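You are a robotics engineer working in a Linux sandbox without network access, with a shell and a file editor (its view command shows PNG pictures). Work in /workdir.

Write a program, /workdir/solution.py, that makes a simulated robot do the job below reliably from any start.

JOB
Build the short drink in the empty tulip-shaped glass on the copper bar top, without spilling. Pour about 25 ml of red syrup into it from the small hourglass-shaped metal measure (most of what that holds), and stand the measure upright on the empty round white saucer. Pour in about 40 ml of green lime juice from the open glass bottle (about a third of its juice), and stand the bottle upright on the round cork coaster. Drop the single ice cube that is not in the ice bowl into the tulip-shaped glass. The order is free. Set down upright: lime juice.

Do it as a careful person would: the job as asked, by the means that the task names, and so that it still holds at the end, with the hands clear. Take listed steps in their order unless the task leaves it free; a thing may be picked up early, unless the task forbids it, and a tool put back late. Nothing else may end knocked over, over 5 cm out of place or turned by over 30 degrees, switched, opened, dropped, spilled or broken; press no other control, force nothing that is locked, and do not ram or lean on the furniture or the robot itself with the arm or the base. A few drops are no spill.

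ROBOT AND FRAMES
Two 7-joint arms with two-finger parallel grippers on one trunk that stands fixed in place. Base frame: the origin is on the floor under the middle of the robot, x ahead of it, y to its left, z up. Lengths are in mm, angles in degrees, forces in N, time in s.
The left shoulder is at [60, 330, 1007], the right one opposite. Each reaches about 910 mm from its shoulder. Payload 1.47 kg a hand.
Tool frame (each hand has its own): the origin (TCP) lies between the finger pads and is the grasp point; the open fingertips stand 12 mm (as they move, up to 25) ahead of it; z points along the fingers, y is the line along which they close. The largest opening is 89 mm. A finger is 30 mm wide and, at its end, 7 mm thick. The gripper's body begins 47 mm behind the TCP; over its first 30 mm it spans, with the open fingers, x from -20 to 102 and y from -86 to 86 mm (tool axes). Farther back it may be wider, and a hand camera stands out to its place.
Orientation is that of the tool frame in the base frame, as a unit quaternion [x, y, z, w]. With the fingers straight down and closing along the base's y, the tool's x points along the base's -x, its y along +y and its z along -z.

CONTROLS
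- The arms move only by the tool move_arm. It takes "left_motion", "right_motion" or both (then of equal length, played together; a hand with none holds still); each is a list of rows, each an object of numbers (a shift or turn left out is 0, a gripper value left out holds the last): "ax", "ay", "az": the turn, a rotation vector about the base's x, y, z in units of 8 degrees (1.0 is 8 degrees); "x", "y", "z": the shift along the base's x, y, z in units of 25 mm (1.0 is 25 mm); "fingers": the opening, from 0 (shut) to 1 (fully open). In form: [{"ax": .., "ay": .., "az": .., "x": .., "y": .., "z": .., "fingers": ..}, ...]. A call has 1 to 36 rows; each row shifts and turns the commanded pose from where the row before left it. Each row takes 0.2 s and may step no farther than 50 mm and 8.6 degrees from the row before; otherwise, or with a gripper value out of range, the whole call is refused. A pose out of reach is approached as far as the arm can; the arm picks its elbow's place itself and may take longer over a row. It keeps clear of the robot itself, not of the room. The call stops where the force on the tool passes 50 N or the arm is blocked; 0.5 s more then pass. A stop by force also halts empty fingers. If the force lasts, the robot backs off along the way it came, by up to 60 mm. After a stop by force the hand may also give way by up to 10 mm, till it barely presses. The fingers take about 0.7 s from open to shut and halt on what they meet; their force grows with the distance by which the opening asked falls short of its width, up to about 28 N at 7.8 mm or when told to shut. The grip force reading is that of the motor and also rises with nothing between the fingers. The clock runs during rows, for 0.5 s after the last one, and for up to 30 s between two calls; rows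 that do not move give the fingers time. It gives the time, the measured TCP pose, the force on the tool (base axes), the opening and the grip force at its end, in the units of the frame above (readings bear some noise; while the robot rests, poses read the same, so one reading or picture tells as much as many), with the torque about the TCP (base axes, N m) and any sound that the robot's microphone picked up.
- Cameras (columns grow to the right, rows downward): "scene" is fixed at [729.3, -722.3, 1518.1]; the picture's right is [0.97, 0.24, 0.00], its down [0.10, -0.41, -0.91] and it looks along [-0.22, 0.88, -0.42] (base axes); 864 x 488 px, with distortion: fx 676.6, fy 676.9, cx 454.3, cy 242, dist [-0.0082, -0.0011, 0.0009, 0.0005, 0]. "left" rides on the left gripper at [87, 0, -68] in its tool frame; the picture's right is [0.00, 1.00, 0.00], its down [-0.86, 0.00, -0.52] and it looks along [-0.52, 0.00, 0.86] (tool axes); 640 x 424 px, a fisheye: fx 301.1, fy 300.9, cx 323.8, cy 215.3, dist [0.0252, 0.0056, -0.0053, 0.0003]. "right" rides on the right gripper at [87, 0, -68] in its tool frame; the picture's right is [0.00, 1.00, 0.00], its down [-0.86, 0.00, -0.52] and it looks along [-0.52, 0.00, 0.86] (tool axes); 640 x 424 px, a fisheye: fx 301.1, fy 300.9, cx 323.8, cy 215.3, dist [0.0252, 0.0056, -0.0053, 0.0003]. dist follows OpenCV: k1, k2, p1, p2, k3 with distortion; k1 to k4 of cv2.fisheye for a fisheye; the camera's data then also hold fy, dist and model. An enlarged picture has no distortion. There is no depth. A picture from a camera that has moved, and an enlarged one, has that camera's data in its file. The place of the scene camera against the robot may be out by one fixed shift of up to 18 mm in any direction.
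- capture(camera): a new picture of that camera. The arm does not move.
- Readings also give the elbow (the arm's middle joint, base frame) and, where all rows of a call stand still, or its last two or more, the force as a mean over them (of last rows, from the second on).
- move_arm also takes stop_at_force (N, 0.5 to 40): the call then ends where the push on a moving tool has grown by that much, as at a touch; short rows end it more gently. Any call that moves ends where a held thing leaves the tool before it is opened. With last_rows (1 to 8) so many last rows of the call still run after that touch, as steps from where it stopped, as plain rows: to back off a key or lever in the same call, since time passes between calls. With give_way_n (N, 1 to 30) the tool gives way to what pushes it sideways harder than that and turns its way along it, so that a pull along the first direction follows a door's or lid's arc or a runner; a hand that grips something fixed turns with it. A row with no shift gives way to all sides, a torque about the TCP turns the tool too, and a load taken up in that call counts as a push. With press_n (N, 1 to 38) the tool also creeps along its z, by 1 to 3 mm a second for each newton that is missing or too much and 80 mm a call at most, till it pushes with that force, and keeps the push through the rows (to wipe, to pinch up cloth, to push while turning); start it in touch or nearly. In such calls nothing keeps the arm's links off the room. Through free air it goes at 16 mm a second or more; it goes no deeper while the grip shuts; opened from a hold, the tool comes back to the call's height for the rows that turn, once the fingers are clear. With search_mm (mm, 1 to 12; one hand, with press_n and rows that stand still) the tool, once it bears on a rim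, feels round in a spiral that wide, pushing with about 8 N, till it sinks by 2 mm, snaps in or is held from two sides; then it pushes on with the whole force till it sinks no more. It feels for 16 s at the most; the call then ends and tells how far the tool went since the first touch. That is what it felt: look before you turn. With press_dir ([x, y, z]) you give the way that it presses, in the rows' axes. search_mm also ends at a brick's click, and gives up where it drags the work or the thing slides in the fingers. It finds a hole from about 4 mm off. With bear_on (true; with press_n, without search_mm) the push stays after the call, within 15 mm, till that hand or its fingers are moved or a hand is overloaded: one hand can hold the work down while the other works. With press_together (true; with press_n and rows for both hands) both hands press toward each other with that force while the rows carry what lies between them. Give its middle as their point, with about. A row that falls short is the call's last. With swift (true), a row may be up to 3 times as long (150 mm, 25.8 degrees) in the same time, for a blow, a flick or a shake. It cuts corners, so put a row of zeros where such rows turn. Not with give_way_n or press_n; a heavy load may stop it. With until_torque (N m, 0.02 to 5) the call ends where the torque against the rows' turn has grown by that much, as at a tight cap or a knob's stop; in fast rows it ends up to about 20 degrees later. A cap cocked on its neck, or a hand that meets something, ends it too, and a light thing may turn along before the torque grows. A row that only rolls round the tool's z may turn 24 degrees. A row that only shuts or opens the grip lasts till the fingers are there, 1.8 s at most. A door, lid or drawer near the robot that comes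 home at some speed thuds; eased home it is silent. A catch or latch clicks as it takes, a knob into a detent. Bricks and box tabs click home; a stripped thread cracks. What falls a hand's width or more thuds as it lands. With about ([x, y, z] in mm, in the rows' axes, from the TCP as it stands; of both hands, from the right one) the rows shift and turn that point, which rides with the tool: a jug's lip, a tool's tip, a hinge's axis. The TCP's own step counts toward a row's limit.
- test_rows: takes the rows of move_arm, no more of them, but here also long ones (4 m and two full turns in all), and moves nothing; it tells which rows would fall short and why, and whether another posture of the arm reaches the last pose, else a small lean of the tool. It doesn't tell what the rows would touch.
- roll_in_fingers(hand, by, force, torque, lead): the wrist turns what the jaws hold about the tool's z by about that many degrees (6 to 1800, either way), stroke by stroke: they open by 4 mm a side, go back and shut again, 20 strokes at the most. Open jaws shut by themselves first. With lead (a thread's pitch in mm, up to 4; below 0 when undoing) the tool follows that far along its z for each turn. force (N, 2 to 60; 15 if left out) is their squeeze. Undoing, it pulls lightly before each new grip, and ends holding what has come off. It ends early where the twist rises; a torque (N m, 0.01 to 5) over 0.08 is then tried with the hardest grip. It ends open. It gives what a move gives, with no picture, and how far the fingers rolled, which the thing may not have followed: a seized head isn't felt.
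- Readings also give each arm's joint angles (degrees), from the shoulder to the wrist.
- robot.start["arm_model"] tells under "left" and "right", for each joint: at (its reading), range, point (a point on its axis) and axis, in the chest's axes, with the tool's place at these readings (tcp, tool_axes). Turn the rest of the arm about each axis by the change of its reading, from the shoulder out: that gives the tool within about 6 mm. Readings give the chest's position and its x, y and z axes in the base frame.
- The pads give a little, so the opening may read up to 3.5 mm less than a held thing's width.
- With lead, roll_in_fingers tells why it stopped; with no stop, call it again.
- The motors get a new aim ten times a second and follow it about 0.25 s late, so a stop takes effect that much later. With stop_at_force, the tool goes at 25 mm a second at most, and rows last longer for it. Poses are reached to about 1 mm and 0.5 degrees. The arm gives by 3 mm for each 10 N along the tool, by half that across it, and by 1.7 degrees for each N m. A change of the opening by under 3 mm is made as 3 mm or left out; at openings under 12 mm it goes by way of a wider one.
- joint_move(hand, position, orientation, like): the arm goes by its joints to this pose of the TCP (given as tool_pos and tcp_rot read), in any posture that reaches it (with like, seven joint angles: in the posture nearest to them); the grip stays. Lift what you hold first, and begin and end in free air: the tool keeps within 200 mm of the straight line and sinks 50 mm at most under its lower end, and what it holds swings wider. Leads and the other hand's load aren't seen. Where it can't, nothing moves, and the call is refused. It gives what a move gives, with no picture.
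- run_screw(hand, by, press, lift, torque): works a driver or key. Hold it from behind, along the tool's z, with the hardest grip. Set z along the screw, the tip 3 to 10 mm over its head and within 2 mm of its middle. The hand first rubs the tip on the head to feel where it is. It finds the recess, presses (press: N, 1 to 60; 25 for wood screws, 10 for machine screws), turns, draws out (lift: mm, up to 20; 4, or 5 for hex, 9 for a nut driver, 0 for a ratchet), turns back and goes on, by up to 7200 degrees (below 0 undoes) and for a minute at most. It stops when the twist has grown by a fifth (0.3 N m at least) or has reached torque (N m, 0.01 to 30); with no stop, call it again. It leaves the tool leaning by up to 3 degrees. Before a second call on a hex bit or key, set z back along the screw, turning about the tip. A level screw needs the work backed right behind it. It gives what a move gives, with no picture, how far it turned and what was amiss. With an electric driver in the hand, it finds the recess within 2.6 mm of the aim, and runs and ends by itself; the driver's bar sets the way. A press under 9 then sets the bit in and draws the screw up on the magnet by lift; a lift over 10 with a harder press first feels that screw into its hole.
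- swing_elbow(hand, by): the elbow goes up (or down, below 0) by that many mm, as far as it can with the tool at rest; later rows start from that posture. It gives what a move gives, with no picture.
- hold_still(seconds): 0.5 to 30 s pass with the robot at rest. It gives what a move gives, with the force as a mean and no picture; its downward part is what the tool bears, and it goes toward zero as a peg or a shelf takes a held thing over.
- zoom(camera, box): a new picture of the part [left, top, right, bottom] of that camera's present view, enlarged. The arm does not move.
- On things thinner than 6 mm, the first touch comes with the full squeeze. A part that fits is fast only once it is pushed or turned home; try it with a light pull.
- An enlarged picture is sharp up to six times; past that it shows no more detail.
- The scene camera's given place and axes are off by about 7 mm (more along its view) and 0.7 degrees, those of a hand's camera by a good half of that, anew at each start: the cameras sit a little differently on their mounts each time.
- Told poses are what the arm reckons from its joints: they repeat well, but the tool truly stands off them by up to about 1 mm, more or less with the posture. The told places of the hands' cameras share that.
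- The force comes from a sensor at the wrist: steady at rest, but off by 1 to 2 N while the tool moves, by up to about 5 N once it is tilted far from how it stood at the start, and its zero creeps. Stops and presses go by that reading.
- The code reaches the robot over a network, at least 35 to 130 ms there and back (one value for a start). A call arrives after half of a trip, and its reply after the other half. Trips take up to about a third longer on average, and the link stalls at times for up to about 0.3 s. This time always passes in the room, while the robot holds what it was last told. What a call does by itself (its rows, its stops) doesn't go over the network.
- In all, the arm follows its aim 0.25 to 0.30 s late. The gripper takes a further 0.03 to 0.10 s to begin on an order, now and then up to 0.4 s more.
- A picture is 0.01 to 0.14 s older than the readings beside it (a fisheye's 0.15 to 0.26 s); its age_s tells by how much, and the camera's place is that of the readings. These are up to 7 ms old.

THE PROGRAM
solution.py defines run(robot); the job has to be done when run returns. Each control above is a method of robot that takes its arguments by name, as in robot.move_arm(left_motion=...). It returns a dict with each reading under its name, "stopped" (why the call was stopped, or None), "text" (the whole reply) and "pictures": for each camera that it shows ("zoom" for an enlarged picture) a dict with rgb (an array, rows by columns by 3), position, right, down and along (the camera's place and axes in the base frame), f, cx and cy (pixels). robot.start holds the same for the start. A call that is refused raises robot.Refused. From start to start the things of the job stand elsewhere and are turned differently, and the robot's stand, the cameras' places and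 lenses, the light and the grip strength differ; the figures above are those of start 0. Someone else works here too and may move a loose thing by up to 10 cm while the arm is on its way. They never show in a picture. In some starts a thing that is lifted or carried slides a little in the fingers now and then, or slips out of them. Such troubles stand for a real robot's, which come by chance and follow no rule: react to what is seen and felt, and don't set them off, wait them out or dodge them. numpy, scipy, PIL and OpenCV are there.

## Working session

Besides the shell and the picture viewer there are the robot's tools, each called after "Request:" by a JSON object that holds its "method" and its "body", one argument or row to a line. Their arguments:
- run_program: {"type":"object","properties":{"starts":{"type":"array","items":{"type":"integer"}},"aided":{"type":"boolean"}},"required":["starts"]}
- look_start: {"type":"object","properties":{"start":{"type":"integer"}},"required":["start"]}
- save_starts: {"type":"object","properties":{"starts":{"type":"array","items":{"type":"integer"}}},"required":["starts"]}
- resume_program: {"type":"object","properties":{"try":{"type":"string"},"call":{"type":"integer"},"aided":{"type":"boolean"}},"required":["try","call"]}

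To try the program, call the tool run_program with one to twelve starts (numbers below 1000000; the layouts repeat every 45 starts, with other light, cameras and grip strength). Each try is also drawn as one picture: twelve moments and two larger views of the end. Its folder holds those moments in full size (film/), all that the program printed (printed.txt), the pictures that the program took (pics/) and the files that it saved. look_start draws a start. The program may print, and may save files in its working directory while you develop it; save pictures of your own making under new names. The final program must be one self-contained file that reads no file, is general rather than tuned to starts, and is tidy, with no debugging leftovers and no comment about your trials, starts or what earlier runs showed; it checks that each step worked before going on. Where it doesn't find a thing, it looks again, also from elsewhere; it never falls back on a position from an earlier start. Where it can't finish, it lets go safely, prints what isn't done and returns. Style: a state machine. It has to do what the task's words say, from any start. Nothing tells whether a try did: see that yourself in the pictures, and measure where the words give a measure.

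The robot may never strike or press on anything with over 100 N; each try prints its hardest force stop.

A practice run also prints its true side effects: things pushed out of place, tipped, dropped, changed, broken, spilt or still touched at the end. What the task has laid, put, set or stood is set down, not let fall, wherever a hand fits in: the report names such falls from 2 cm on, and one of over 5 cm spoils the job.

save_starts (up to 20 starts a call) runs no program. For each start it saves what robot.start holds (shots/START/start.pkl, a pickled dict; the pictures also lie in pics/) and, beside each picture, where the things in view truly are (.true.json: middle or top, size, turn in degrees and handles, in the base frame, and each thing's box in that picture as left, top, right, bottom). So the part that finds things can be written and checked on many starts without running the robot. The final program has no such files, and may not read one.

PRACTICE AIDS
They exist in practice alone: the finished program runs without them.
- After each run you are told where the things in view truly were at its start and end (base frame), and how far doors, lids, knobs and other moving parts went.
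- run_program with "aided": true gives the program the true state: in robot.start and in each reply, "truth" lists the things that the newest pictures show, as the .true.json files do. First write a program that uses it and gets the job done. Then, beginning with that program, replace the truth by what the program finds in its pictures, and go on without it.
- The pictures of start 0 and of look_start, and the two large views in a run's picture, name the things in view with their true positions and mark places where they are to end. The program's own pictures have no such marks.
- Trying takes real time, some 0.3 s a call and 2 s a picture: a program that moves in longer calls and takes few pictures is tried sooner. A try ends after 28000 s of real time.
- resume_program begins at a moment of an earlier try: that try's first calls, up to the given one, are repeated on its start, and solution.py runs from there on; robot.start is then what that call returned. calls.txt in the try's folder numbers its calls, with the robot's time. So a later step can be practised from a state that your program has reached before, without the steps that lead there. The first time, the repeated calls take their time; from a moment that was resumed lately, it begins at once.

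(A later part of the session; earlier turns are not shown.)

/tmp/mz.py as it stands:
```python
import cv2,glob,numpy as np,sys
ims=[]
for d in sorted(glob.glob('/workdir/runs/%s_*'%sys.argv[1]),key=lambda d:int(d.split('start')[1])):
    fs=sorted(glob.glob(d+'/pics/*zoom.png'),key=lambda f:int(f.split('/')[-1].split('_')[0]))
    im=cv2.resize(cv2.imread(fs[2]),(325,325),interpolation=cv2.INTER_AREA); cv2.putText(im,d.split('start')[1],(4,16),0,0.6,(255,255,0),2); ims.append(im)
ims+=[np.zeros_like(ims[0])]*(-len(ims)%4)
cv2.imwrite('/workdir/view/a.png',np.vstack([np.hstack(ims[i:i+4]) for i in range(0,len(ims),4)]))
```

View /workdir/view/a.png

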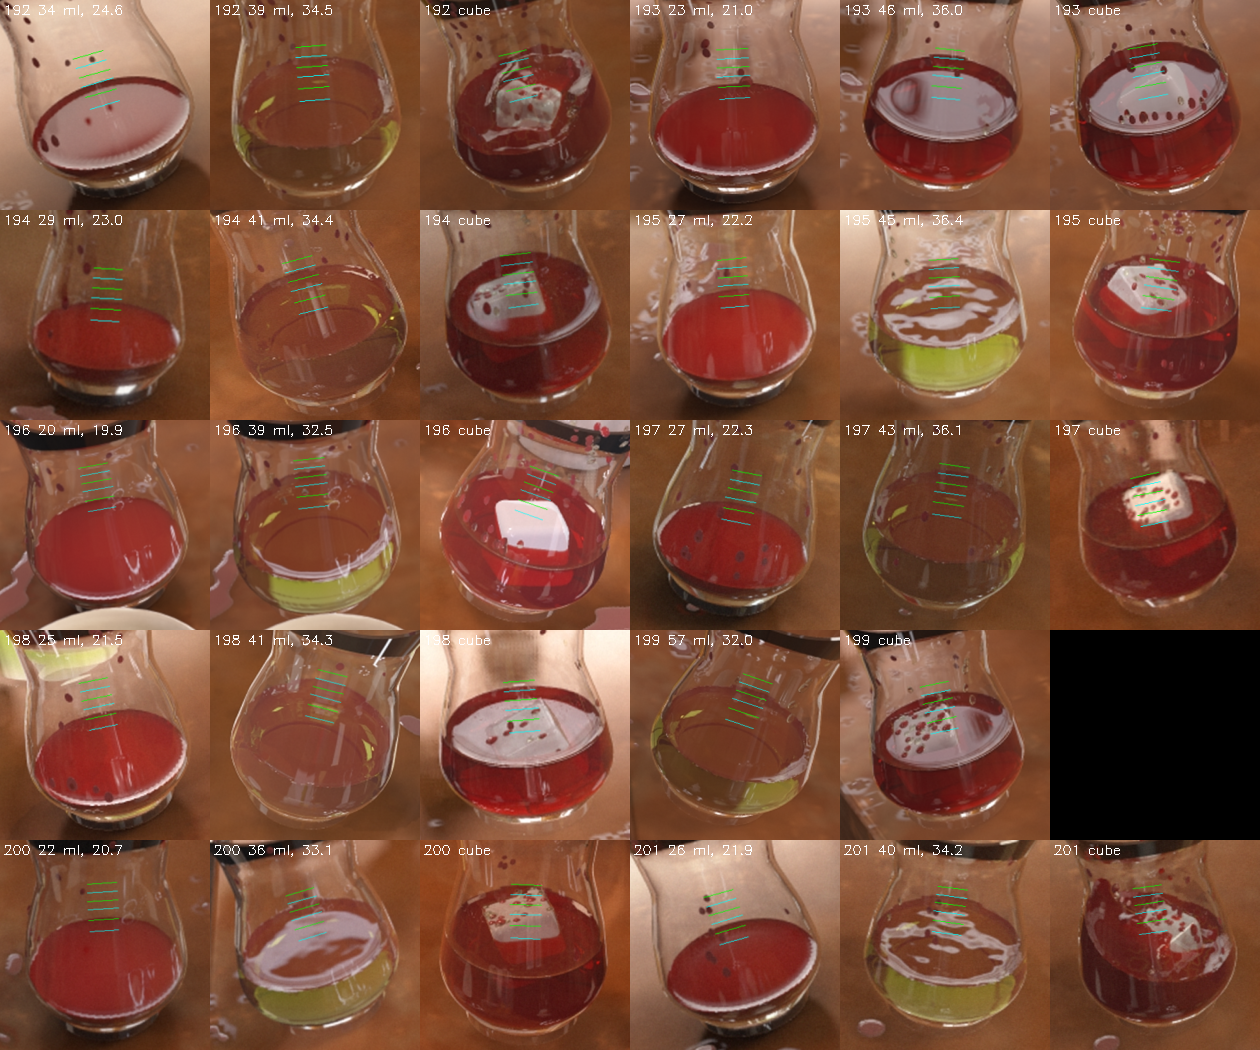

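View /workdir/runs/074_start195/film.png

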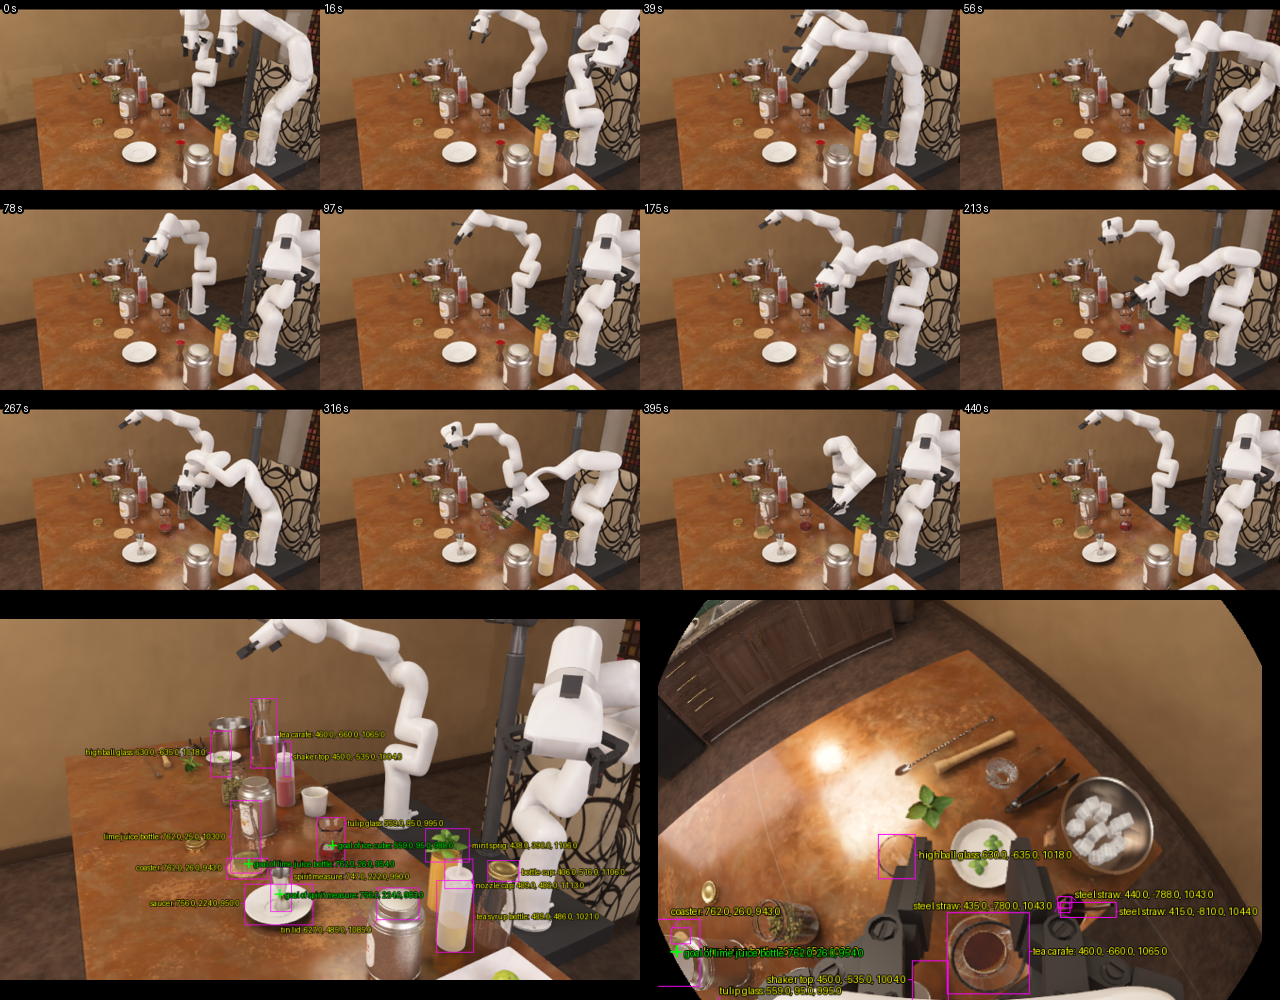

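```bash
cd /workdir && python3 /tmp/mz.py 074 && python3 - <<'E'
import cv2,numpy as np
d='runs/074_start195/pics/'
ims=[cv2.imread(d+f) for f in ('141_zoom.png','148_zoom.png','161_zoom.png')]
print([i.shape for i in ims])
ims=[cv2.resize(i,(440,440),interpolation=cv2.INTER_AREA) for i in ims]
a=np.hstack(ims)
b=np.hstack([cv2.resize(cv2.imread(d+f),(660,437)) for f in ('122_left.png','172_left.png')])
cv2.imwrite('view/b.png',np.vstack([a,b]))
E
ls runs/074_start195/film; cat parts/d_plan.py
```

```text
[(640, 640, 3), (640, 640, 3), (640, 640, 3)]
00_0s.png
01_16s.png
02_39s.png
03_56s.png
04_78s.png
05_97s.png
06_175s.png
07_213s.png
08_267s.png
09_316s.png
10_395s.png
11_440s.png
# ---------------------------------------------------------------- planning

LIP_GAP = 9.0           # room kept between the rim of the glass and what is above it
HOVER = 25.0            # height over the support at which carrying starts and ends
MOVE_COST, POUR_COST = 8.0, 2.0
SHARES = np.linspace(0, 1, 9)[:, None, None]


class Batch(dict):
    """Candidate plans: equally long arrays by name, with the posture "q" and the "cost" so far."""

    def __len__(self):
        return len(self["cost"])

    @classmethod
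    def join(cls, batches):
        batches = [batch for batch in batches if len(batch)]
        if not batches:
            return cls(cost=np.zeros(0))
        return cls({name: np.concatenate([batch[name] for batch in batches]) for name in batches[0]})

    def take(self, index):
        return Batch({name: values[index] for name, values in self.items()})

    def best(self, count=1):
        return self.take(np.argsort(self["cost"])[:count])

    def draw(self, count, rng):
        """So many candidates drawn from these, the cheap ones more often."""
        weights = np.exp((self["cost"].min() - self["cost"]) / 1.5)
        return self.take(rng.choice(len(self), count, p=weights / weights.sum()))


def pose_path(keys, counts):
    """Tool paths through key poses (place, orientation), with so many steps from each to the next."""
    places, rots = [], []
    for (p0, r0), (p1, r1), count in zip(keys, keys[1:], counts):
        s = np.linspace(0, 1, count + 1)[1:, None]
        places.append(p0[:, None] + s * (p1 - p0)[:, None])
        rots.append(turn(s * turn_between(r0, r1)[:, None]) @ r0[:, None])
    return np.concatenate(places, 1), np.concatenate(rots, 1)


def upright_pose(plans, foot, yaw):
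    """The tool pose that has the held vessel upright with its foot there."""
    rot = tool_axes(yaw, plans["pitch"])
    return foot - apply(rot, plans["foot"]), rot


def held_points(plans, name, spacing=30.0):
    """Points on the held thing, and as far under it as it may sink, in the tool frame."""
    skin = SHAPES[name].skin(spacing, 8)
    return plans["foot"][:, None] + np.r_[skin, skin[:9] - TASKS[name].sag * UP] @ tool_axes(0.0, plans["pitch"])


def carry_keys(plans, name):
    """Key poses of a carry: the start, over the start, half way, over the end, the end."""
    feet, yaws = np.moveaxis(plans[name + "_feet"], 1, 0), plans[name + "_yaws"].T
    return [upright_pose(plans, foot, yaw) for foot, yaw in zip(feet, yaws)]


def pour_poses(plans, vessel, glass, tilts):
    """Tool poses that tip the vessel about its lip, which stays as low over the glass as it can."""
    shape = SHAPES[vessel]
    upright = tool_axes(plans["pour_yaw"], plans["pitch"])
    toward = heading(plans["pour_yaw"] + plans["pour_side"])
    lip = plans["foot"] + apply(np.swapaxes(upright, 1, 2), shape.height * UP + shape.rim * toward)
    (hand, radii), skin = hand_balls(plans["width"]), held_points(plans, vessel, 14.0)
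    points = np.concatenate([hand, skin], 1) - lip[:, None]
    radii = np.r_[radii, np.zeros(skin.shape[1])] + LIP_GAP
    grid = np.arange(0.0, 106.0, 7.0)

    def tipped(angles):
        return turn(np.asarray(angles)[:, None] * np.cross(UP, toward)[:, None]) @ upright[:, None]

    def short(angles):
        return np.interp(angles, *np.transpose(POURS[vessel].lip_path))[:, None] * toward[:, None]

    def least_height(angle):
        spots = points @ np.swapaxes(tipped([angle])[:, 0], 1, 2) - short([angle])
        beside = np.maximum(np.hypot(spots[..., 0], spots[..., 1]) - SHAPES["glass"].rim, 0)
        lift = np.where(beside < radii, np.sqrt(np.maximum(radii ** 2 - beside ** 2, 0)) - spots[..., 2], 0)
        return np.maximum(lift.max(-1), -spots[:, hand.shape[1]:, 2].min(-1) - 30.0)

    over = np.maximum.accumulate([least_height(angle) for angle in grid[::-1]])[::-1].T
    weights = np.array([np.interp(tilts, grid, row) for row in np.eye(len(grid))])
    lips = glass + SHAPES["glass"].height * UP - short(tilts) + (over @ weights)[..., None] * UP
    rots = tipped(tilts)
    return lips - apply(rots, lip[:, None]), rots


class Planner:
    """Tries many ways to do a step with one arm and keeps those that get through."""

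    def __init__(self, arm, room, effort=1.0, hint=None):
        self.arm, self.rng, self.room, self.effort, self.hint = arm, arm.rng, room, effort, hint

    def count(self, usual):
        return int(usual * self.effort)

    def choose(self, plans, name, drawn, scatter=0.0):
        """Records drawn choices; a third of the candidates stay near the choice of an earlier plan."""
        if self.hint is not None and name in self.hint:
            near = len(drawn) // 3
            noise = self.rng.normal(0, 1, drawn[:near].shape).T * np.linspace(0, 1, near)
            drawn[:near] = self.hint[name][0] + noise.T * scatter
        plans[name] = drawn
        return drawn

    def postures(self, plans, place, rot, room, q=None):
        """Gives each candidate a free posture for its tool pose, near q if given; drops those without one."""
        near = np.linalg.norm(place - 247.0 * rot[:, :, 2] - self.arm.shoulder, axis=1) < 730.0
        plans = plans.take(near)
        if not len(plans):
            return plans
        seeds = None if q is None else np.tile(q, (len(plans), 1))
        plans["q"], found = self.arm.solve(place[near], rot[near], seeds)
        plans = plans.take(found)
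        return plans.take(room.spare(self.arm, plans["q"], plans["opening"]) > 0)

    def trace(self, q, places, rots, opening, room, load):
        """The postures at the ends of tool paths, and the cost of each path: infinite if it is barred."""
        alive, q = np.arange(len(q)), q.copy()
        spare, strain = np.full(len(q), np.inf), np.zeros(len(q))
        for i in range(0, places.shape[1], 3):
            if not len(alive):
                break
            postures, effort = self.arm.follow(q[alive], places[alive, i:i + 3], rots[alive, i:i + 3])
            free = room.spare(self.arm, postures, opening[alive, None], None if load is None else load[alive, None])
            q[alive], strain[alive] = postures[:, -1], np.maximum(strain[alive], effort)
            spare[alive] = np.minimum(spare[alive], free.min(1))
            alive = alive[(spare[alive] > 0) & (strain[alive] < 1)]
        cost = np.full(len(q), np.inf)
        cost[alive] = 3.0 * np.exp(-spare[alive] / 10.0) + 2.0 * strain[alive] ** 2
        return q, cost

    def along(self, plans, places, rots, opening, room, load=None, keep=None):
        """Moves the candidates along their tool paths; drops those that do not get through.

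        With `keep`, so many of the best are tried again with the elbow a little off to either side.
        """
        q, cost = self.trace(plans["q"], places, rots, opening, room, load)
        kept = np.argsort(plans["cost"] + cost)[:np.isfinite(cost).sum()][:keep]
        if keep and len(kept):
            for by in (-3.0, 3.0):
                twin, again = self.trace(self.arm.swung(plans["q"][kept], by), places[kept], rots[kept], opening[kept],
                                         room, None if load is None else load[kept])
                drift = np.linalg.norm(twin - q[kept], axis=1)
                cost[kept] += np.where(np.isfinite(again), 3.0 * np.clip(drift - 0.1, 0, 0.6), 2.5)
        return Batch(plans, q=q, cost=plans["cost"] + cost).take(kept)

    def hand_gaps(self, plans, name, opening, yaw, shifts):
        """The least room that the hand leaves a thing, whose foot is at the origin, over these shifts of the hand."""
        place, rot = upright_pose(plans, np.zeros(3), yaw)
        hand, radii = hand_balls(opening)
        spots = place[:, None] + hand @ np.swapaxes(rot, 1, 2)
        gaps = (SHAPES[name].distance(np.zeros(3), spots + shift[:, None], hollow=name == "glass") for shift in shifts)
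        return np.min([(gap - radii).min(1) for gap in gaps], 0) - 3.0

    def hand_fits(self, place, rot, opening, room):
        """Which of these tool poses leave the hand room and are not plainly out of reach."""
        hand, radii = hand_balls(opening)
        fits = (room.distance(place[:, None] + hand @ np.swapaxes(rot, 1, 2)) - radii).min(1) > 4.0
        return fits & (np.linalg.norm(place - 247.0 * rot[:, :, 2] - self.arm.shoulder, axis=1) < 724.0)

    def grasps(self, name, for_task):
        """Ways to take hold of a thing and to lift it."""
        return Batch.join([self.grasps_with(name, grip) for grip in TASKS[name].grips if grip.suits or not for_task])

    def grasps_with(self, name, grip):
        count, foot, room = self.count(8000), self.room.things[name], self.room.without(name)
        lowest, pitch, ahead, opening, slope = (self.rng.uniform(*span, count) for span in
                                                (grip.lowest, grip.pitch, grip.ahead, grip.opening, (0, 90)))
        up = tool_axes(0.0, pitch)[:, 2]
        height = lowest + np.minimum(15.0 / (up[:, 0] + 1e-6), (fingertip(grip.width) - ahead) / (1e-6 - up[:, 2]))
        yaw = bearing(foot - self.arm.shoulder) + self.rng.uniform(-1, 1, count) * (105.0 + 0.8 * pitch)
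        if name == "cube":
            yaw = self.room.cube_yaw + 90.0 * np.round((yaw - self.room.cube_yaw) / 90.0)
            slope = np.maximum(slope, 50.0)
        plans = Batch(cost=(ahead - grip.ahead[0]) / 12.0 + np.interp(pitch, grip.pitch, grip.cost), pitch=pitch,
                      opening=opening, width=np.full(count, grip.width), grasp_yaw=yaw,
                      foot=ahead[:, None] * UP - height[:, None] * up,
                      way_in=-(70.0 + 0.3 * slope)[:, None] * heading(yaw, slope))
        gap = self.hand_gaps(plans, name, opening, yaw, SHARES * plans["way_in"])
        plans["cost"] += 1.5 * np.exp(-gap / 3.0)
        plans = plans.take((gap > 0) & self.hand_fits(*upright_pose(plans, foot, yaw), opening, room))
        if not len(plans):
            return plans
        plans = plans.draw(min(self.count(2000), 10 * len(plans)), self.rng)
        plans = self.postures(plans, *upright_pose(plans, foot, plans["grasp_yaw"]), room)
        if not len(plans):
            return plans
        plans["grasp_q"] = plans["q"]
        place, rot = upright_pose(plans, foot, plans["grasp_yaw"])
        path = pose_path([(place, rot), (place + plans["way_in"], rot)], [6])
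        plans = self.along(plans, *path, plans["opening"], room, keep=600)
        plans["ready_q"], plans["q"] = plans["q"], plans["grasp_q"]
        plans["cost"] += self.arm.cramp(plans["ready_q"])
        return self.lifts(plans.take(self.arm.cramp(plans["ready_q"]) < 2.0), name)

    def approaches(self, plans, name, q):
        """Checks a planned grasp, and the lift after it, from the posture that the arm really has."""
        place, rot = upright_pose(plans, self.room.things[name], plans["grasp_yaw"])
        path = pose_path([(place + plans["way_in"], rot), (place, rot)], [6])
        plans = Batch(plans, q=np.tile(q, (len(plans), 1)), cost=np.zeros(len(plans)))
        return self.lifts(self.along(plans, *path, plans["opening"], self.room.without(name)), name)

    def lifts(self, plans, name):
        plans["at"], plans["yaw"] = np.tile(self.room.things[name] + HOVER * UP, (len(plans), 1)), plans["grasp_yaw"]
        place, rot = upright_pose(plans, plans["at"], plans["yaw"])
        return self.along(plans, place[:, None], rot[:, None], plans["width"], self.room.without(name))

    def carry(self, plans, step, name, end, end_yaw):
        """Adds a way to carry the thing upright: up, across and down to the foot place `end`."""
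        count, start, start_yaw = len(plans), plans["at"], plans["yaw"]
        level = self.choose(plans, step + "_level", self.rng.choice([0.0, 135.0, 195.0, 230.0], count), 15.0)
        pulls = self.rng.choice([0.0, 0.0, 0.0, 30.0, 70.0, 140.0], (count, 2))
        pulls = self.choose(plans, step + "_pulls", pulls, 10.0)
        veers = self.choose(plans, step + "_veers", self.rng.normal(0, 25, (count, 2)), 8.0)
        ends = np.stack([start, end], 1)
        vias = ends + pulls[..., None] * heading(bearing(self.arm.shoulder - ends) + veers)
        vias[..., 2] = np.maximum(level + TABLE, ends[..., 2].max(1))[:, None]
        plans[step + "_feet"] = np.stack([start, vias[:, 0], vias.mean(1), vias[:, 1], end], 1)
        plans[step + "_yaws"] = start_yaw[:, None] + (end_yaw - start_yaw)[:, None] * [0.0, 0.0, 0.5, 1.0, 1.0]
        plans["at"], plans["yaw"] = end, end_yaw
        plans["cost"] += np.abs(pulls).sum(1) / 500.0 + np.abs(end_yaw - start_yaw) / 200.0 + level / 1000.0
        return self.along(plans, *pose_path(carry_keys(plans, step), [6, 9, 9, 6]), plans["width"],
                          self.room.without(name), held_points(plans, name), keep=100)

    def pours(self, plans, name):
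        """Adds ways to bring the held vessel to the glass, tip it and right it again."""
        if not len(plans):
            return plans
        count, glass = self.count(900), self.room.things["glass"]
        plans = plans.draw(count, self.rng)
        yaw = self.choose(plans, "pour_yaw", bearing(glass - self.arm.shoulder) + self.rng.uniform(-80, 80, count), 8.0)
        plans["pour_yaw"] = plans["yaw"] + wrap(yaw - plans["yaw"])
        sides = POURS[name].sides
        plans["cost"] += [sides[side] for side in self.choose(plans, "pour_side", self.rng.choice(list(sides), count))]
        place, rot = pour_poses(plans, name, glass, [0.0, POURS[name].most_tilt])
        plans["pour_at"] = place[:, 0] + apply(rot[:, 0], plans["foot"])
        plans = plans.take(self.hand_fits(place[:, 1], rot[:, 1], plans["width"], self.room.without(name, "glass")))
        if not len(plans):
            return plans
        return self.tips(self.carry(plans, "pour", name, plans["pour_at"], plans["pour_yaw"]), name)

    def tips(self, plans, name):
        if not len(plans):
            return plans
        plans["pour_q"] = plans["q"]
        path = pour_poses(plans, name, self.room.things["glass"], np.linspace(0, POURS[name].most_tilt, 13)[1:])
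        room = self.room.without(name, "glass")
        plans = self.along(plans, *path, plans["width"], room, held_points(plans, name), keep=100)
        plans["q"] = plans["pour_q"]
        return plans

    def set_downs(self, plans, name, spot=None):
        """Adds ways to carry the thing to its stand, or else to a spot, and to draw the hand back there."""
        if not len(plans):
            return plans
        count, task = self.count(1500), TASKS[name]
        plans = plans.draw(count, self.rng)
        middle = self.room.things[task.stand] if spot is None else spot
        outward = bearing(middle - self.arm.shoulder)
        swing = self.rng.uniform(-1, 1, count) * self.rng.choice([12.0, 40.0, 110.0], count)
        yaw = plans["yaw"] + wrap(self.choose(plans, "stand_yaw", outward + swing, 6.0) - plans["yaw"])
        slope = np.clip(self.choose(plans, "out_slope", self.rng.uniform(0, 90, count), 8.0), 0, 90)
        short = self.choose(plans, "short", self.rng.choice([0.0, task.stand_slack], count)) * (spot is None)
        height = self.rng.uniform(*task.stand_heights, count) * (spot is None)
        plans["stand_yaw"], plans["stand_at"] = yaw, middle - short[:, None] * heading(outward) + height[:, None] * UP
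        if name == "cube" and spot is None:
            plans["way_out"], plans["release"] = np.tile(60.0 * UP, (count, 1)), plans["width"] + 8.0
            way = height[:, None] * UP + SHARES * plans["way_out"]
            gap = self.hand_gaps(plans, task.stand, plans["release"], yaw, way)
            plans["cost"] += (height - task.stand_heights[0]) / 8.0
        else:
            plans["way_out"], plans["release"] = -(70.0 + 0.3 * slope)[:, None] * heading(yaw, slope), plans["opening"]
            gap = self.hand_gaps(plans, name, plans["release"], yaw, SHARES * plans["way_out"])
        plans["cost"] += short / 5.0 + 1.5 * np.exp(-gap / 3.0)
        room = self.room.without(name, task.stand) if spot is None else self.room.without(name)
        fits = self.hand_fits(*upright_pose(plans, plans["stand_at"], yaw), plans["release"], room)
        plans = plans.take((gap > 0) & fits)
        if not len(plans):
            return plans
        over = plans["stand_at"].copy()
        top = middle[2] + SHAPES[task.stand].height * (spot is None)
        over[:, 2] = np.maximum(over[:, 2] + HOVER, top + max(task.sag + 6.0, 16.0))
        plans = self.carry(plans, "stand", name, over, plans["stand_yaw"])
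        if not len(plans):
            return plans
        place, rot = upright_pose(plans, plans["stand_at"], plans["stand_yaw"])
        path = pose_path([(place + HOVER * UP, rot), (place, rot), (place + plans["way_out"], rot)], [2, 4])
        return self.along(plans, *path, plans["release"], room, keep=40)


def parking_spots(room, count):
    """Free spots on the bar top, well apart, where a thing can be stood for a while."""
    places = np.array(list(room.things.values()))
    low, high = places.min(0), places.max(0)
    grid = on_table(np.stack(np.meshgrid(np.arange(low[0], min(high[0], 790.0), 10.0),
                                         np.arange(low[1] - 40.0, high[1] + 40.0, 10.0)), -1).reshape(-1, 2))
    fixed = room.without(*TASKS)
    free = np.min([fixed.distance(grid + height * UP) for height in (4.0, 18.0, 80.0)], 0)
    merit = np.minimum(fixed.distance(grid + 70.0 * UP), 105.0) - np.abs(grid[:, 0] - 560.0) / 10.0
    merit[free < 55.0] = -np.inf
    spots = []
    while len(spots) < count and np.isfinite(merit.max()):
        spots.append(grid[np.argmax(merit)])
        merit[np.linalg.norm(grid - spots[-1], axis=1) < 90.0] = -np.inf
    return spots


@dataclass
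class Move:
    """One hold of a thing: taken up, perhaps poured from, and let go at its stand or at a spot."""
    name: str
    pours: bool
    spot: np.ndarray = None
    hand: str = None
    plan: Batch = None


def plan_moves(arms, room, parked, to_pour, to_stand, effort=1.0, budget=120):
    """The cheapest series of moves that does what is left (lazy best-first search); None if there is none.

    The pours keep their order and the cube comes last: only the red of the syrup shows the level well.
    """
    spots, known, order = parking_spots(room, 6), {}, itertools.count()

    def work_out(move, places):
        options = []
        for hand in HANDS:
            planner = Planner(arms[hand], replace(room, things=places, other=parked[OTHER[hand]]), effort)
            key = (hand, move.name, move.pours, *(tuple(foot) for foot in places.values()))
            if key not in known:
                known[key] = planner.grasps(move.name, move.pours)
                known[key] = planner.pours(known[key], move.name) if move.pours else known[key]
            plans = planner.set_downs(known[key], move.name, move.spot)
            if len(plans):
                options.append((plans["cost"].min(), hand, plans.best()))
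        cost, move.hand, move.plan = min(options, default=(None, None, None))
        return cost

    def estimate(paid, pours, stands):
        return paid + 1.5 * (MOVE_COST * len(stands) + POUR_COST * len(pours))

    for name in to_stand:
        alone = room.without(*(other for other in TASKS if other != name))
        if not any(len(Planner(arms[hand], alone, effort).grasps(name, False)) for hand in HANDS):
            return None
    queue = [(0.0, next(order), 0.0, [], room.things, list(to_pour), set(to_stand))]
    while queue and len(known) < budget:
        _, _, paid, moves, places, pours, stands = heapq.heappop(queue)
        if moves and moves[-1].plan is None:
            move = moves[-1]
            cost = work_out(move, places)
            if cost is not None:
                places = {**places, move.name: move.plan["stand_at"][0]}
                pours = pours[move.pours:]
                stands = stands - {move.name} if move.spot is None else stands
                paid += cost + MOVE_COST - 4.0
                heapq.heappush(queue, (estimate(paid, pours, stands), next(order), paid, moves, places, pours, stands))
            continue
        if not stands:
            return moves
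        for name in (name for name in TASKS if name in stands):
            held = sum(move.name == name for move in moves)
            others = [foot for other, foot in places.items() if other != name]
            free = [spot for spot in spots if held < 2 and np.linalg.norm(spot - others, axis=1).min() > 110.0]
            due, waits = name in pours[:1], name in pours[1:] or (name == "cube" and pours)
            options = [] if waits else [(0.0, Move(name, due))]
            for rank, spot in enumerate(free):
                options += [(MOVE_COST + rank + (not pour), Move(name, pour, spot)) for pour in {False, due}]
            for extra, move in options:
                heapq.heappush(queue, (estimate(paid, pours, stands) + extra, next(order), paid,
                                       moves + [move], places, pours, stands))
    return None
```

View /workdir/view/a.png

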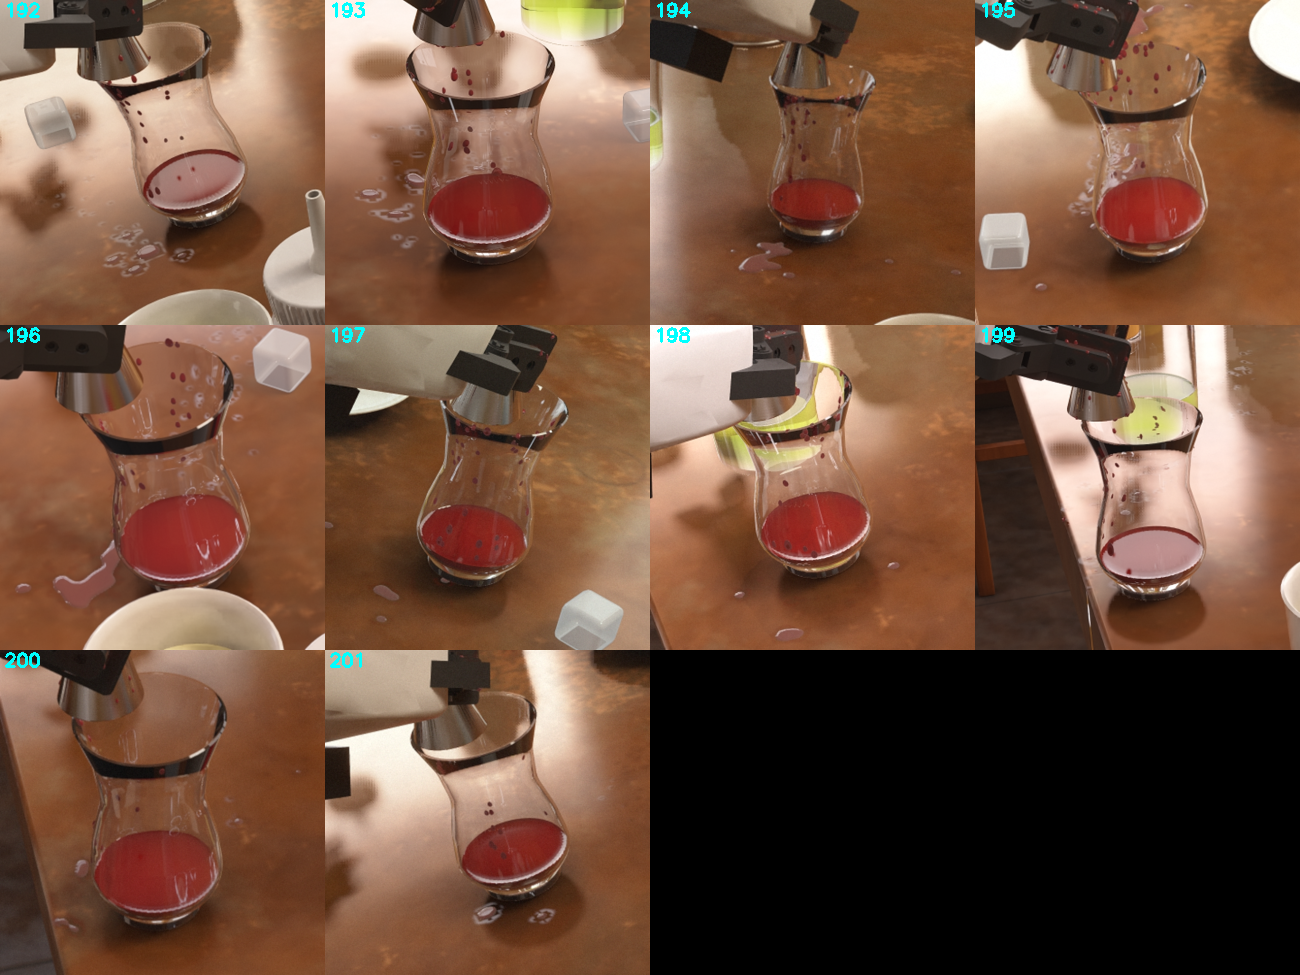

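View /workdir/view/b.png

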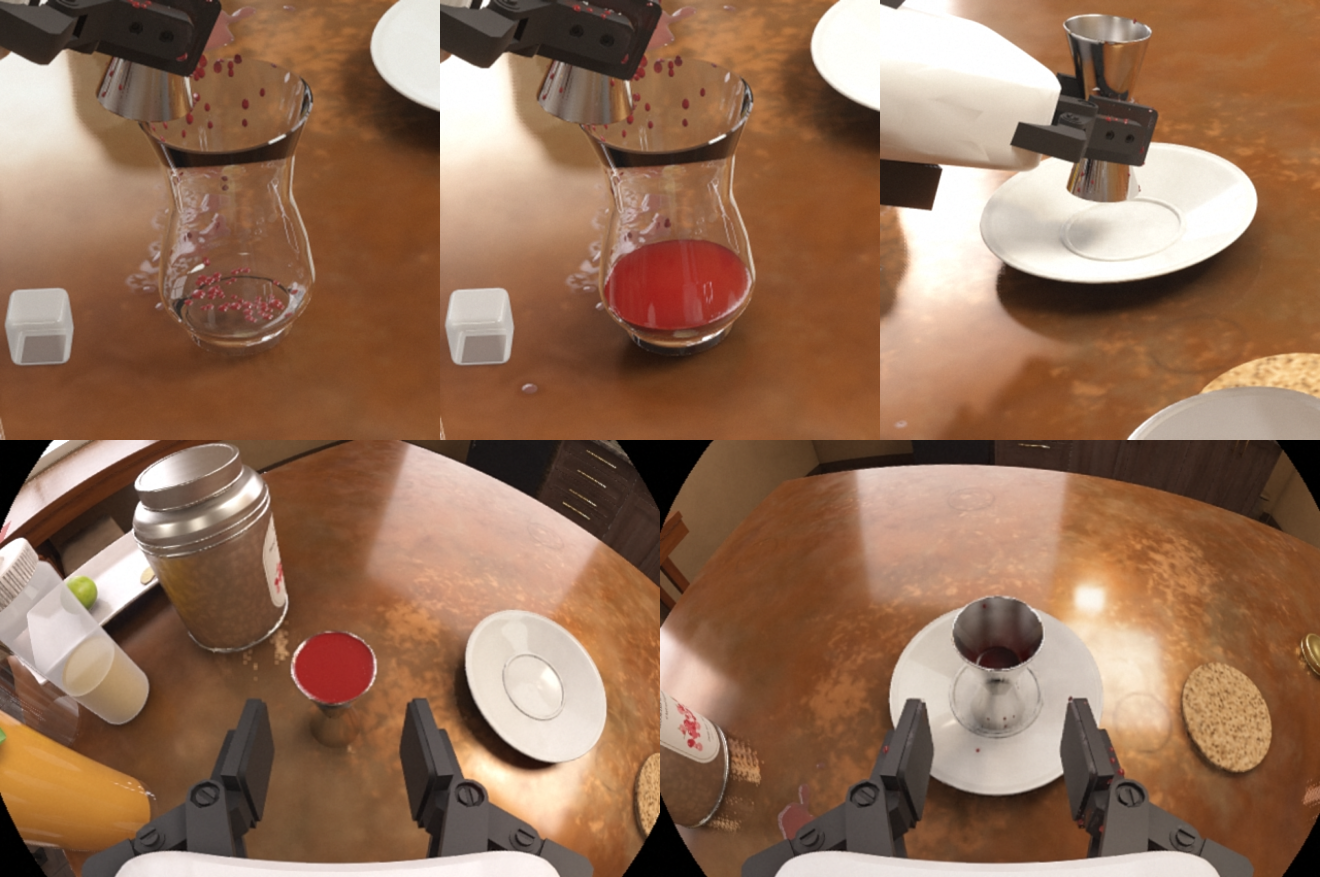

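```bash
cd /workdir && cat > /tmp/mz2.py <<'E'
import cv2,glob,numpy as np,sys
ims=[]
for d in sorted(glob.glob('/workdir/runs/%s_*'%sys.argv[1]),key=lambda d:int(d.split('start')[1])):
    fs=sorted(glob.glob(d+'/pics/*zoom.png'),key=lambda f:int(f.split('/')[-1].split('_')[0]))
    for k in (0,2):
        im=cv2.resize(cv2.imread(fs[k]),(300,300),interpolation=cv2.INTER_AREA); cv2.putText(im,d.split('start')[1]+(' after' if k else ' before'),(4,16),0,0.6,(255,255,0),2); ims.append(im)
ims+=[np.zeros_like(ims[0])]*(-len(ims)%4)
cv2.imwrite('/workdir/view/%s.png'%(sys.argv[2] if len(sys.argv)>2 else 'a'),np.vstack([np.hstack(ims[i:i+4]) for i in range(0,len(ims),4)]))
E
python3 /tmp/mz2.py 074 a; python3 /tmp/mz2.py 073 b; cat dev/x_lean.py; cat dev/x_job.py; cat dev/x_drip.py | head -80
```

```text
def peek(tag):
    h = JOB[0].hold
    if h.name == 'measure' or tag != 'poured':
        old, STATE[0] = STATE[0], 'peek ' + tag; JOB[0].scout.capture(h.hand); STATE[0] = old; in_hand(tag)
@spy(Hold, 'grasp')
def _(old, self): old(self); peek('lifted')
@spy(Hold, 'carry')
def _(old, self, step): old(self, step); peek('carried ' + step)
@spy(Job, 'pour_syrup')
def _(old, self, glass):
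    log('   side', self.hold.plan['pour_side'], 'pitch', self.hold.plan['pitch'], 'ahead', self.hold.plan['foot']); old(self, glass); peek('poured')
import pickle, sys, time, traceback
NAMES = {'glass':'tulip glass','measure':'spirit measure','bottle':'lime juice bottle','cube':'ice cube','coaster':'coaster','saucer':'saucer'}
LOG = open('log.txt', 'w'); T0 = time.time(); NCALL = [0]; TRUTH = {}; SHOTS = []; JOB = []; STEPS = []
np.set_printoptions(precision=1, suppress=True, linewidth=200)
def log(*a): print('%4.0f #%d t%.1f' % (time.time()-T0, NCALL[0], JOB[0].rig.state['clock'] if JOB else 0), *a, file=LOG, flush=True)
def foot_of(n):
    t = TRUTH.get(NAMES[n]); return None if t is None else np.r_[t['centre'][:2], t['foot_top_z'][0]]
def note_truth(r):
    for t in r.get('truth', []):
        key = t['name'] if t['name'] in NAMES.values() else (t['name'], round(t['centre'][0], -1), round(t['centre'][1], -1))
        if key == 'ice cube' and t['centre'][2] > 975 and t['centre'][1] < -700: continue
        held = NAMES[JOB[0].hold.name] if JOB and JOB[0].hold else None
        if key in NAMES.values() and key in TRUTH and np.linalg.norm(np.subtract(t['centre'], TRUTH[key]['centre'])) > 2.5 and key not in (held, 'ice cube'): log('   MOVED', key, TRUTH[key]['centre'], t['centre'])
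        TRUTH[key] = t
def spy(owner, name):
    def deco(f):
        old = owner[name] if isinstance(owner, dict) else getattr(owner, name)
        new = lambda *a, **k: f(old, *a, **k)
        owner.__setitem__(name, new) if isinstance(owner, dict) else setattr(owner, name, new)
    return deco
G = run.__globals__
@spy(Rig, 'call')
def _(old, self, control, **k):
    try: r = old(self, control, **k)
    except Trouble as e: log('   refused', str(e)[:160]); raise
    note_truth(r); NCALL[0] += 1
    JOINTS.append((NCALL[0], control, k, {h: (self.joints(h), *self.pose(h), self.opening(h), self.state[h+'_gripper_force']) for h in HANDS}))
    extra = [x for x in r['text'].split('\n') if x and not x.startswith(('right_', 'chest', 'left_', 'clock', 'left joints allow', 'right joints allow')) and control not in ('capture', 'zoom')]
    extra = [x[:130] for x in extra if 'as much as was asked' not in x]
    if extra: log('   ', control, extra)
    return r
@spy(Rig, 'joint_step')
def _(old, self, hand, q):
    q0 = self.joints(hand); off = old(self, hand, q); STEPS.append((hand, q0, q, self.joints(hand), off))
    if off > 25: log('   step', hand, 'to', np.degrees(q), 'got', np.degrees(self.joints(hand)), 'off %.0f' % off)
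    return off
@spy(Scout, 'view')
def _(old, self, hand, picture):
    v = old(self, hand, picture); h = JOB[0].hold
    SHOTS.append(dict(picture, hand=hand, state=STATE[0], call=NCALL[0], clock=self.rig.state['clock'], balls=v.balls, poses={s: self.rig.pose(s) for s in HANDS},
        truth={k: TRUTH.get(n) for k, n in NAMES.items()}, hold=h and (h.name, h.hand, {k: h.plan[k][0] for k in ('foot', 'pitch') if len(h.plan)})))
    return v
@spy(Scout, 'aim')
def _(old, self, hand, eye, *a):
    ok = old(self, hand, eye, *a)
    if not ok: log('   no aim', hand, eye)
    return ok
@spy(Scout, 'watch')
def _(old, self, hand, targets, room, balls, outlines):
    old(self, hand, targets, room, balls, outlines); p, R = self.rig.pose(hand); eye = p+R@CAMERA_AT; d = eye-targets.mean(0)
    log('   watch', hand, 'away %.0f elev %.0f from %.0f hidden %.2f' % (np.linalg.norm(d), np.degrees(np.arcsin(unit(d)[2])), bearing(d), hidden_share(eye[None], targets, room, balls)[0]))
@spy(G, 'fit_standing')
def _(old, views, name, foot, *a, **k):
    r = old(views, name, foot, *a, **k)
    if k.get('reach', 0) > 10 and not (STATE[0] == 'pour' and sys._getframe(3).f_code.co_name == 'follow' and r[2] > 0.22): log('   confirm', name, 'match %.2f' % r[2], 'off', (r[0]-foot)[:2], 'err', None if foot_of(name) is None else (r[0]-foot_of(name))[:2])
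    return r
@spy(G, 'fit_sunk')
def _(old, view, name, foot):
    r = old(view, name, foot); t = TRUTH.get(NAMES[name])
    log('   sunk %.1f' % r, *(() if t is None else ('true %.1f' % (foot[2]+SHAPES[name].height/2-t['centre'][2]),)))
    return r
@spy(Job, 'read_gauge')
def _(old, self, gauge):
    z0 = self.level; old(self, gauge); n = self.hold.name
    log('   level %.1f -> %.1f, poured %.1f ml' % (z0, self.level, POURS[n].amount - self.to_pour[n]))
@spy(Rig, 'play')
def _(old, self, hand, places, rots, **k):
    arm = self.arms[hand]; q0 = self.joints(hand); r = old(self, hand, places, rots, **k)
    if not r:
        q = arm.follow(q0[None], np.array(places)[None], np.array(rots)[None])[0][0, -1]; d = np.linalg.norm(arm.forward(q)[0]-arm.forward(self.joints(hand))[0], axis=1).max()
        if d > 20: log('   drift %.0f from' % d, np.degrees(q0).round(), 'thought', np.degrees(q).round(), 'got', np.degrees(self.joints(hand)).round())
    return r
def in_hand(tag):
    h = JOB[0].hold; t = TRUTH.get(NAMES[h.name]); p, R = JOB[0].rig.pose(h.hand); up = tool_axes(0.0, h.plan['pitch'][0])[2]
    if t: log('   in hand', tag, 'tilt', t['tilt'], 'middle off', (t['centre']-p)@R-h.plan['foot'][0]-up*SHAPES[h.name].height/2, 'w %.1f F %.0f' % (JOB[0].rig.opening(h.hand), JOB[0].rig.state[h.hand+'_gripper_force']))
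@spy(G, 'cube_share')
def _(old, *a):
    r = old(*a); log('   cube share %.2f' % r); return r
TOPS = []
@spy(G, 'drink_top')
def _(old, *a):
    r = old(*a); TOPS.append(r)
    if STATE[0] == 'drop' and len(TOPS) > 1: log('   top changed %.2f, pale before %.2f after %.2f' % (np.mean(np.abs(r-TOPS[-2]).max(1) > 0.2), *(np.mean(t[:, 1] > np.percentile(t[:, 1], 20)+0.5) for t in TOPS[-2:])))
    return r
@spy(Sweep, 'find')
def _(old, self, name, *a):
    r = old(self, name, *a); log('   find', name, r and r[0], 'err', None if r is None or foot_of(name) is None else (r[0]-foot_of(name))[:2]); return r
@spy(Sweep, 'clutter')
def _(old, self, things):
    H = old(self, things); HEIGHTS[0] = H.astype(np.uint16); np.save('heights%d.npy' % NCALL[0], H.astype(np.float16)); return H
@spy(G, 'plan_moves')
def _(old, *a):
    mv = old(*a); pickle.dump((a[1].things, a[1].cube_yaw, a[2:5]), open('plan%d.pkl' % NCALL[0], 'wb'))
    log('   plan', ' | '.join(f"{m.name[0]}{m.hand[0].upper()}{'P' if m.pours else ''}>{'S' if m.spot is None else m.spot[:2].astype(int)} w{m.plan['width'][0]:.0f} p{m.plan['pitch'][0]:.0f} c{m.plan['cost'][0]:.1f}" for m in mv or [])); return mv
@spy(Rig, 'lower')
def _(old, self, hand, place, rot):
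    old(self, hand, place, rot); log('   lowered', self.pose(hand)[0]-place)
STATE = ['']; HEIGHTS = [None]; SNAPS = {}; JOINTS = []
def plain(b): return None if b is None else {k: np.array(v) for k, v in b.items()}
def snapshot(job, state):
    h = job.hold
    SNAPS[NCALL[0]] = pickle.dumps(dict(state=state, heights=HEIGHTS[0], room=job.room and (job.room.things, job.room.cube_yaw), errors=job.scout.errors, rests=job.scout.rests,
        job={k: v for k, v in vars(job).items() if k not in ('rig', 'scout', 'room', 'moves', 'hold', 'survey')},
        moves=[(m.name, m.pours, m.spot, m.hand, plain(m.plan)) for m in job.moves or []],
        hold=h and {k: plain(v) if k in ('plan', 'hint') else v for k, v in vars(h).items() if k not in ('rig', 'scout', 'room', 'pace')}))
    pickle.dump(SNAPS, open('snaps.pkl', 'wb'))
def _state(name):
    @spy(Job, name)
    def _(old, self):
        snapshot(self, name); STATE[0] = name; h = self.hold; log(name.upper(), *((h.name, h.hand, 'width %.1f' % self.rig.opening(h.hand)) if h else ()))
        try: return old(self)
        except Trouble as e: log('  TROUBLE', e); raise
for _s in State:
    if _s is not State.DONE: _state(_s.name.lower())
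def run(robot):
    job = MAKE(robot); JOB.append(job); note_truth(robot.start)
    try:
        job.run(); log('END', job.to_pour, job.to_stand); EXTRA(job)
    except Exception: log(traceback.format_exc()[-900:]); raise
    finally:
        pickle.dump((SHOTS, job.scout.errors, TRUTH, STEPS), open('shots.pkl', 'wb')); pickle.dump(JOINTS, open('joints.pkl', 'wb'))
def EXTRA(job): pass
def MAKE(robot): return Job(robot)
import json
V = json.load(open('/workdir/dev/variant.json')); FROM = tuple(V['from'])
N = [0]
def shot(tag):
    job = JOB[0]; h = job.hold; p, R = job.rig.pose(h.hand)
    mid = h.origin + 60*UP if h.width is None else p + R@h.plan['foot'][0] + 60*UP
    v = job.scout.close_up(h.hand, mid, 50.0); im = v.rgb[..., ::-1].copy(); cv2.putText(im, tag, (10, 90), 0, 1.2, (255, 255, 255), 2); cv2.imwrite('s%d.png' % N[0], im); N[0] += 1
    t = TRUTH[NAMES['measure']]; print(tag, 'clock', job.rig.state['clock'], 'tilt', t['tilt'], 'w', job.rig.opening(h.hand), {k: v for k, v in t.items() if k not in ('name','centre','size','box','tilt','yaw','foot_top_z')})
@spy(Rig, 'fingers')
def _(old, self, hand, *o):
    pass
    old(self, hand, *o)
    pass
@spy(Hold, 'glide')
def _(old, self, *a):
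    old(self, *a)
@spy(Job, 'pour')
def _(old, self):
    self.rig.wait(8.0); shot('waited'); raise Over
def run(robot):
    job = MAKE(robot); JOB.append(job)
    with suppress(Over): job.run()
if 'pace' in V: BRIMFUL = Pace(*V['pace'])
@spy(Job, 'pour')
def _(old, self):
    self.rig.wait(3.0); shot('waited'); h = self.hold
    eye = np.array([560., -150., 1370.]); self.scout.aim(h.watcher, eye, 90., 66.); self.rig.wait(1.0)
    for p, r in ((h.origin, 70.), ((h.origin + self.room.things['glass']) / 2, 90.)):
        v = self.scout.close_up(h.watcher, p, r); cv2.imwrite('s%d.png' % N[0], v.rgb[..., ::-1]); N[0] += 1
    raise Over
def hand_log(tag):
    job = JOB[0]; h = job.hold; job.scout.capture(h.hand); t = TRUTH[NAMES['measure']]; p, R = job.rig.pose(h.hand); up = tool_axes(0.0, h.plan['pitch'][0])[2]
    print(tag, job.rig.state['clock'], 'tilt', t['tilt'], 'off', ((t['centre']-p)@R-h.plan['foot'][0]-up*44).round(1), 'w', job.rig.opening(h.hand), 'F', job.rig.state[h.hand+'_gripper_force'], 'at', p.round())
if V.get('log'):
    @spy(Hold, 'glide')
    def _(old, self, *a):
        if len(self.trail) == 1 and not N[0]: print('pitch', self.plan['pitch'], 'foot', self.plan['foot']); hand_log('before')
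        old(self, *a); hand_log('glide')
```

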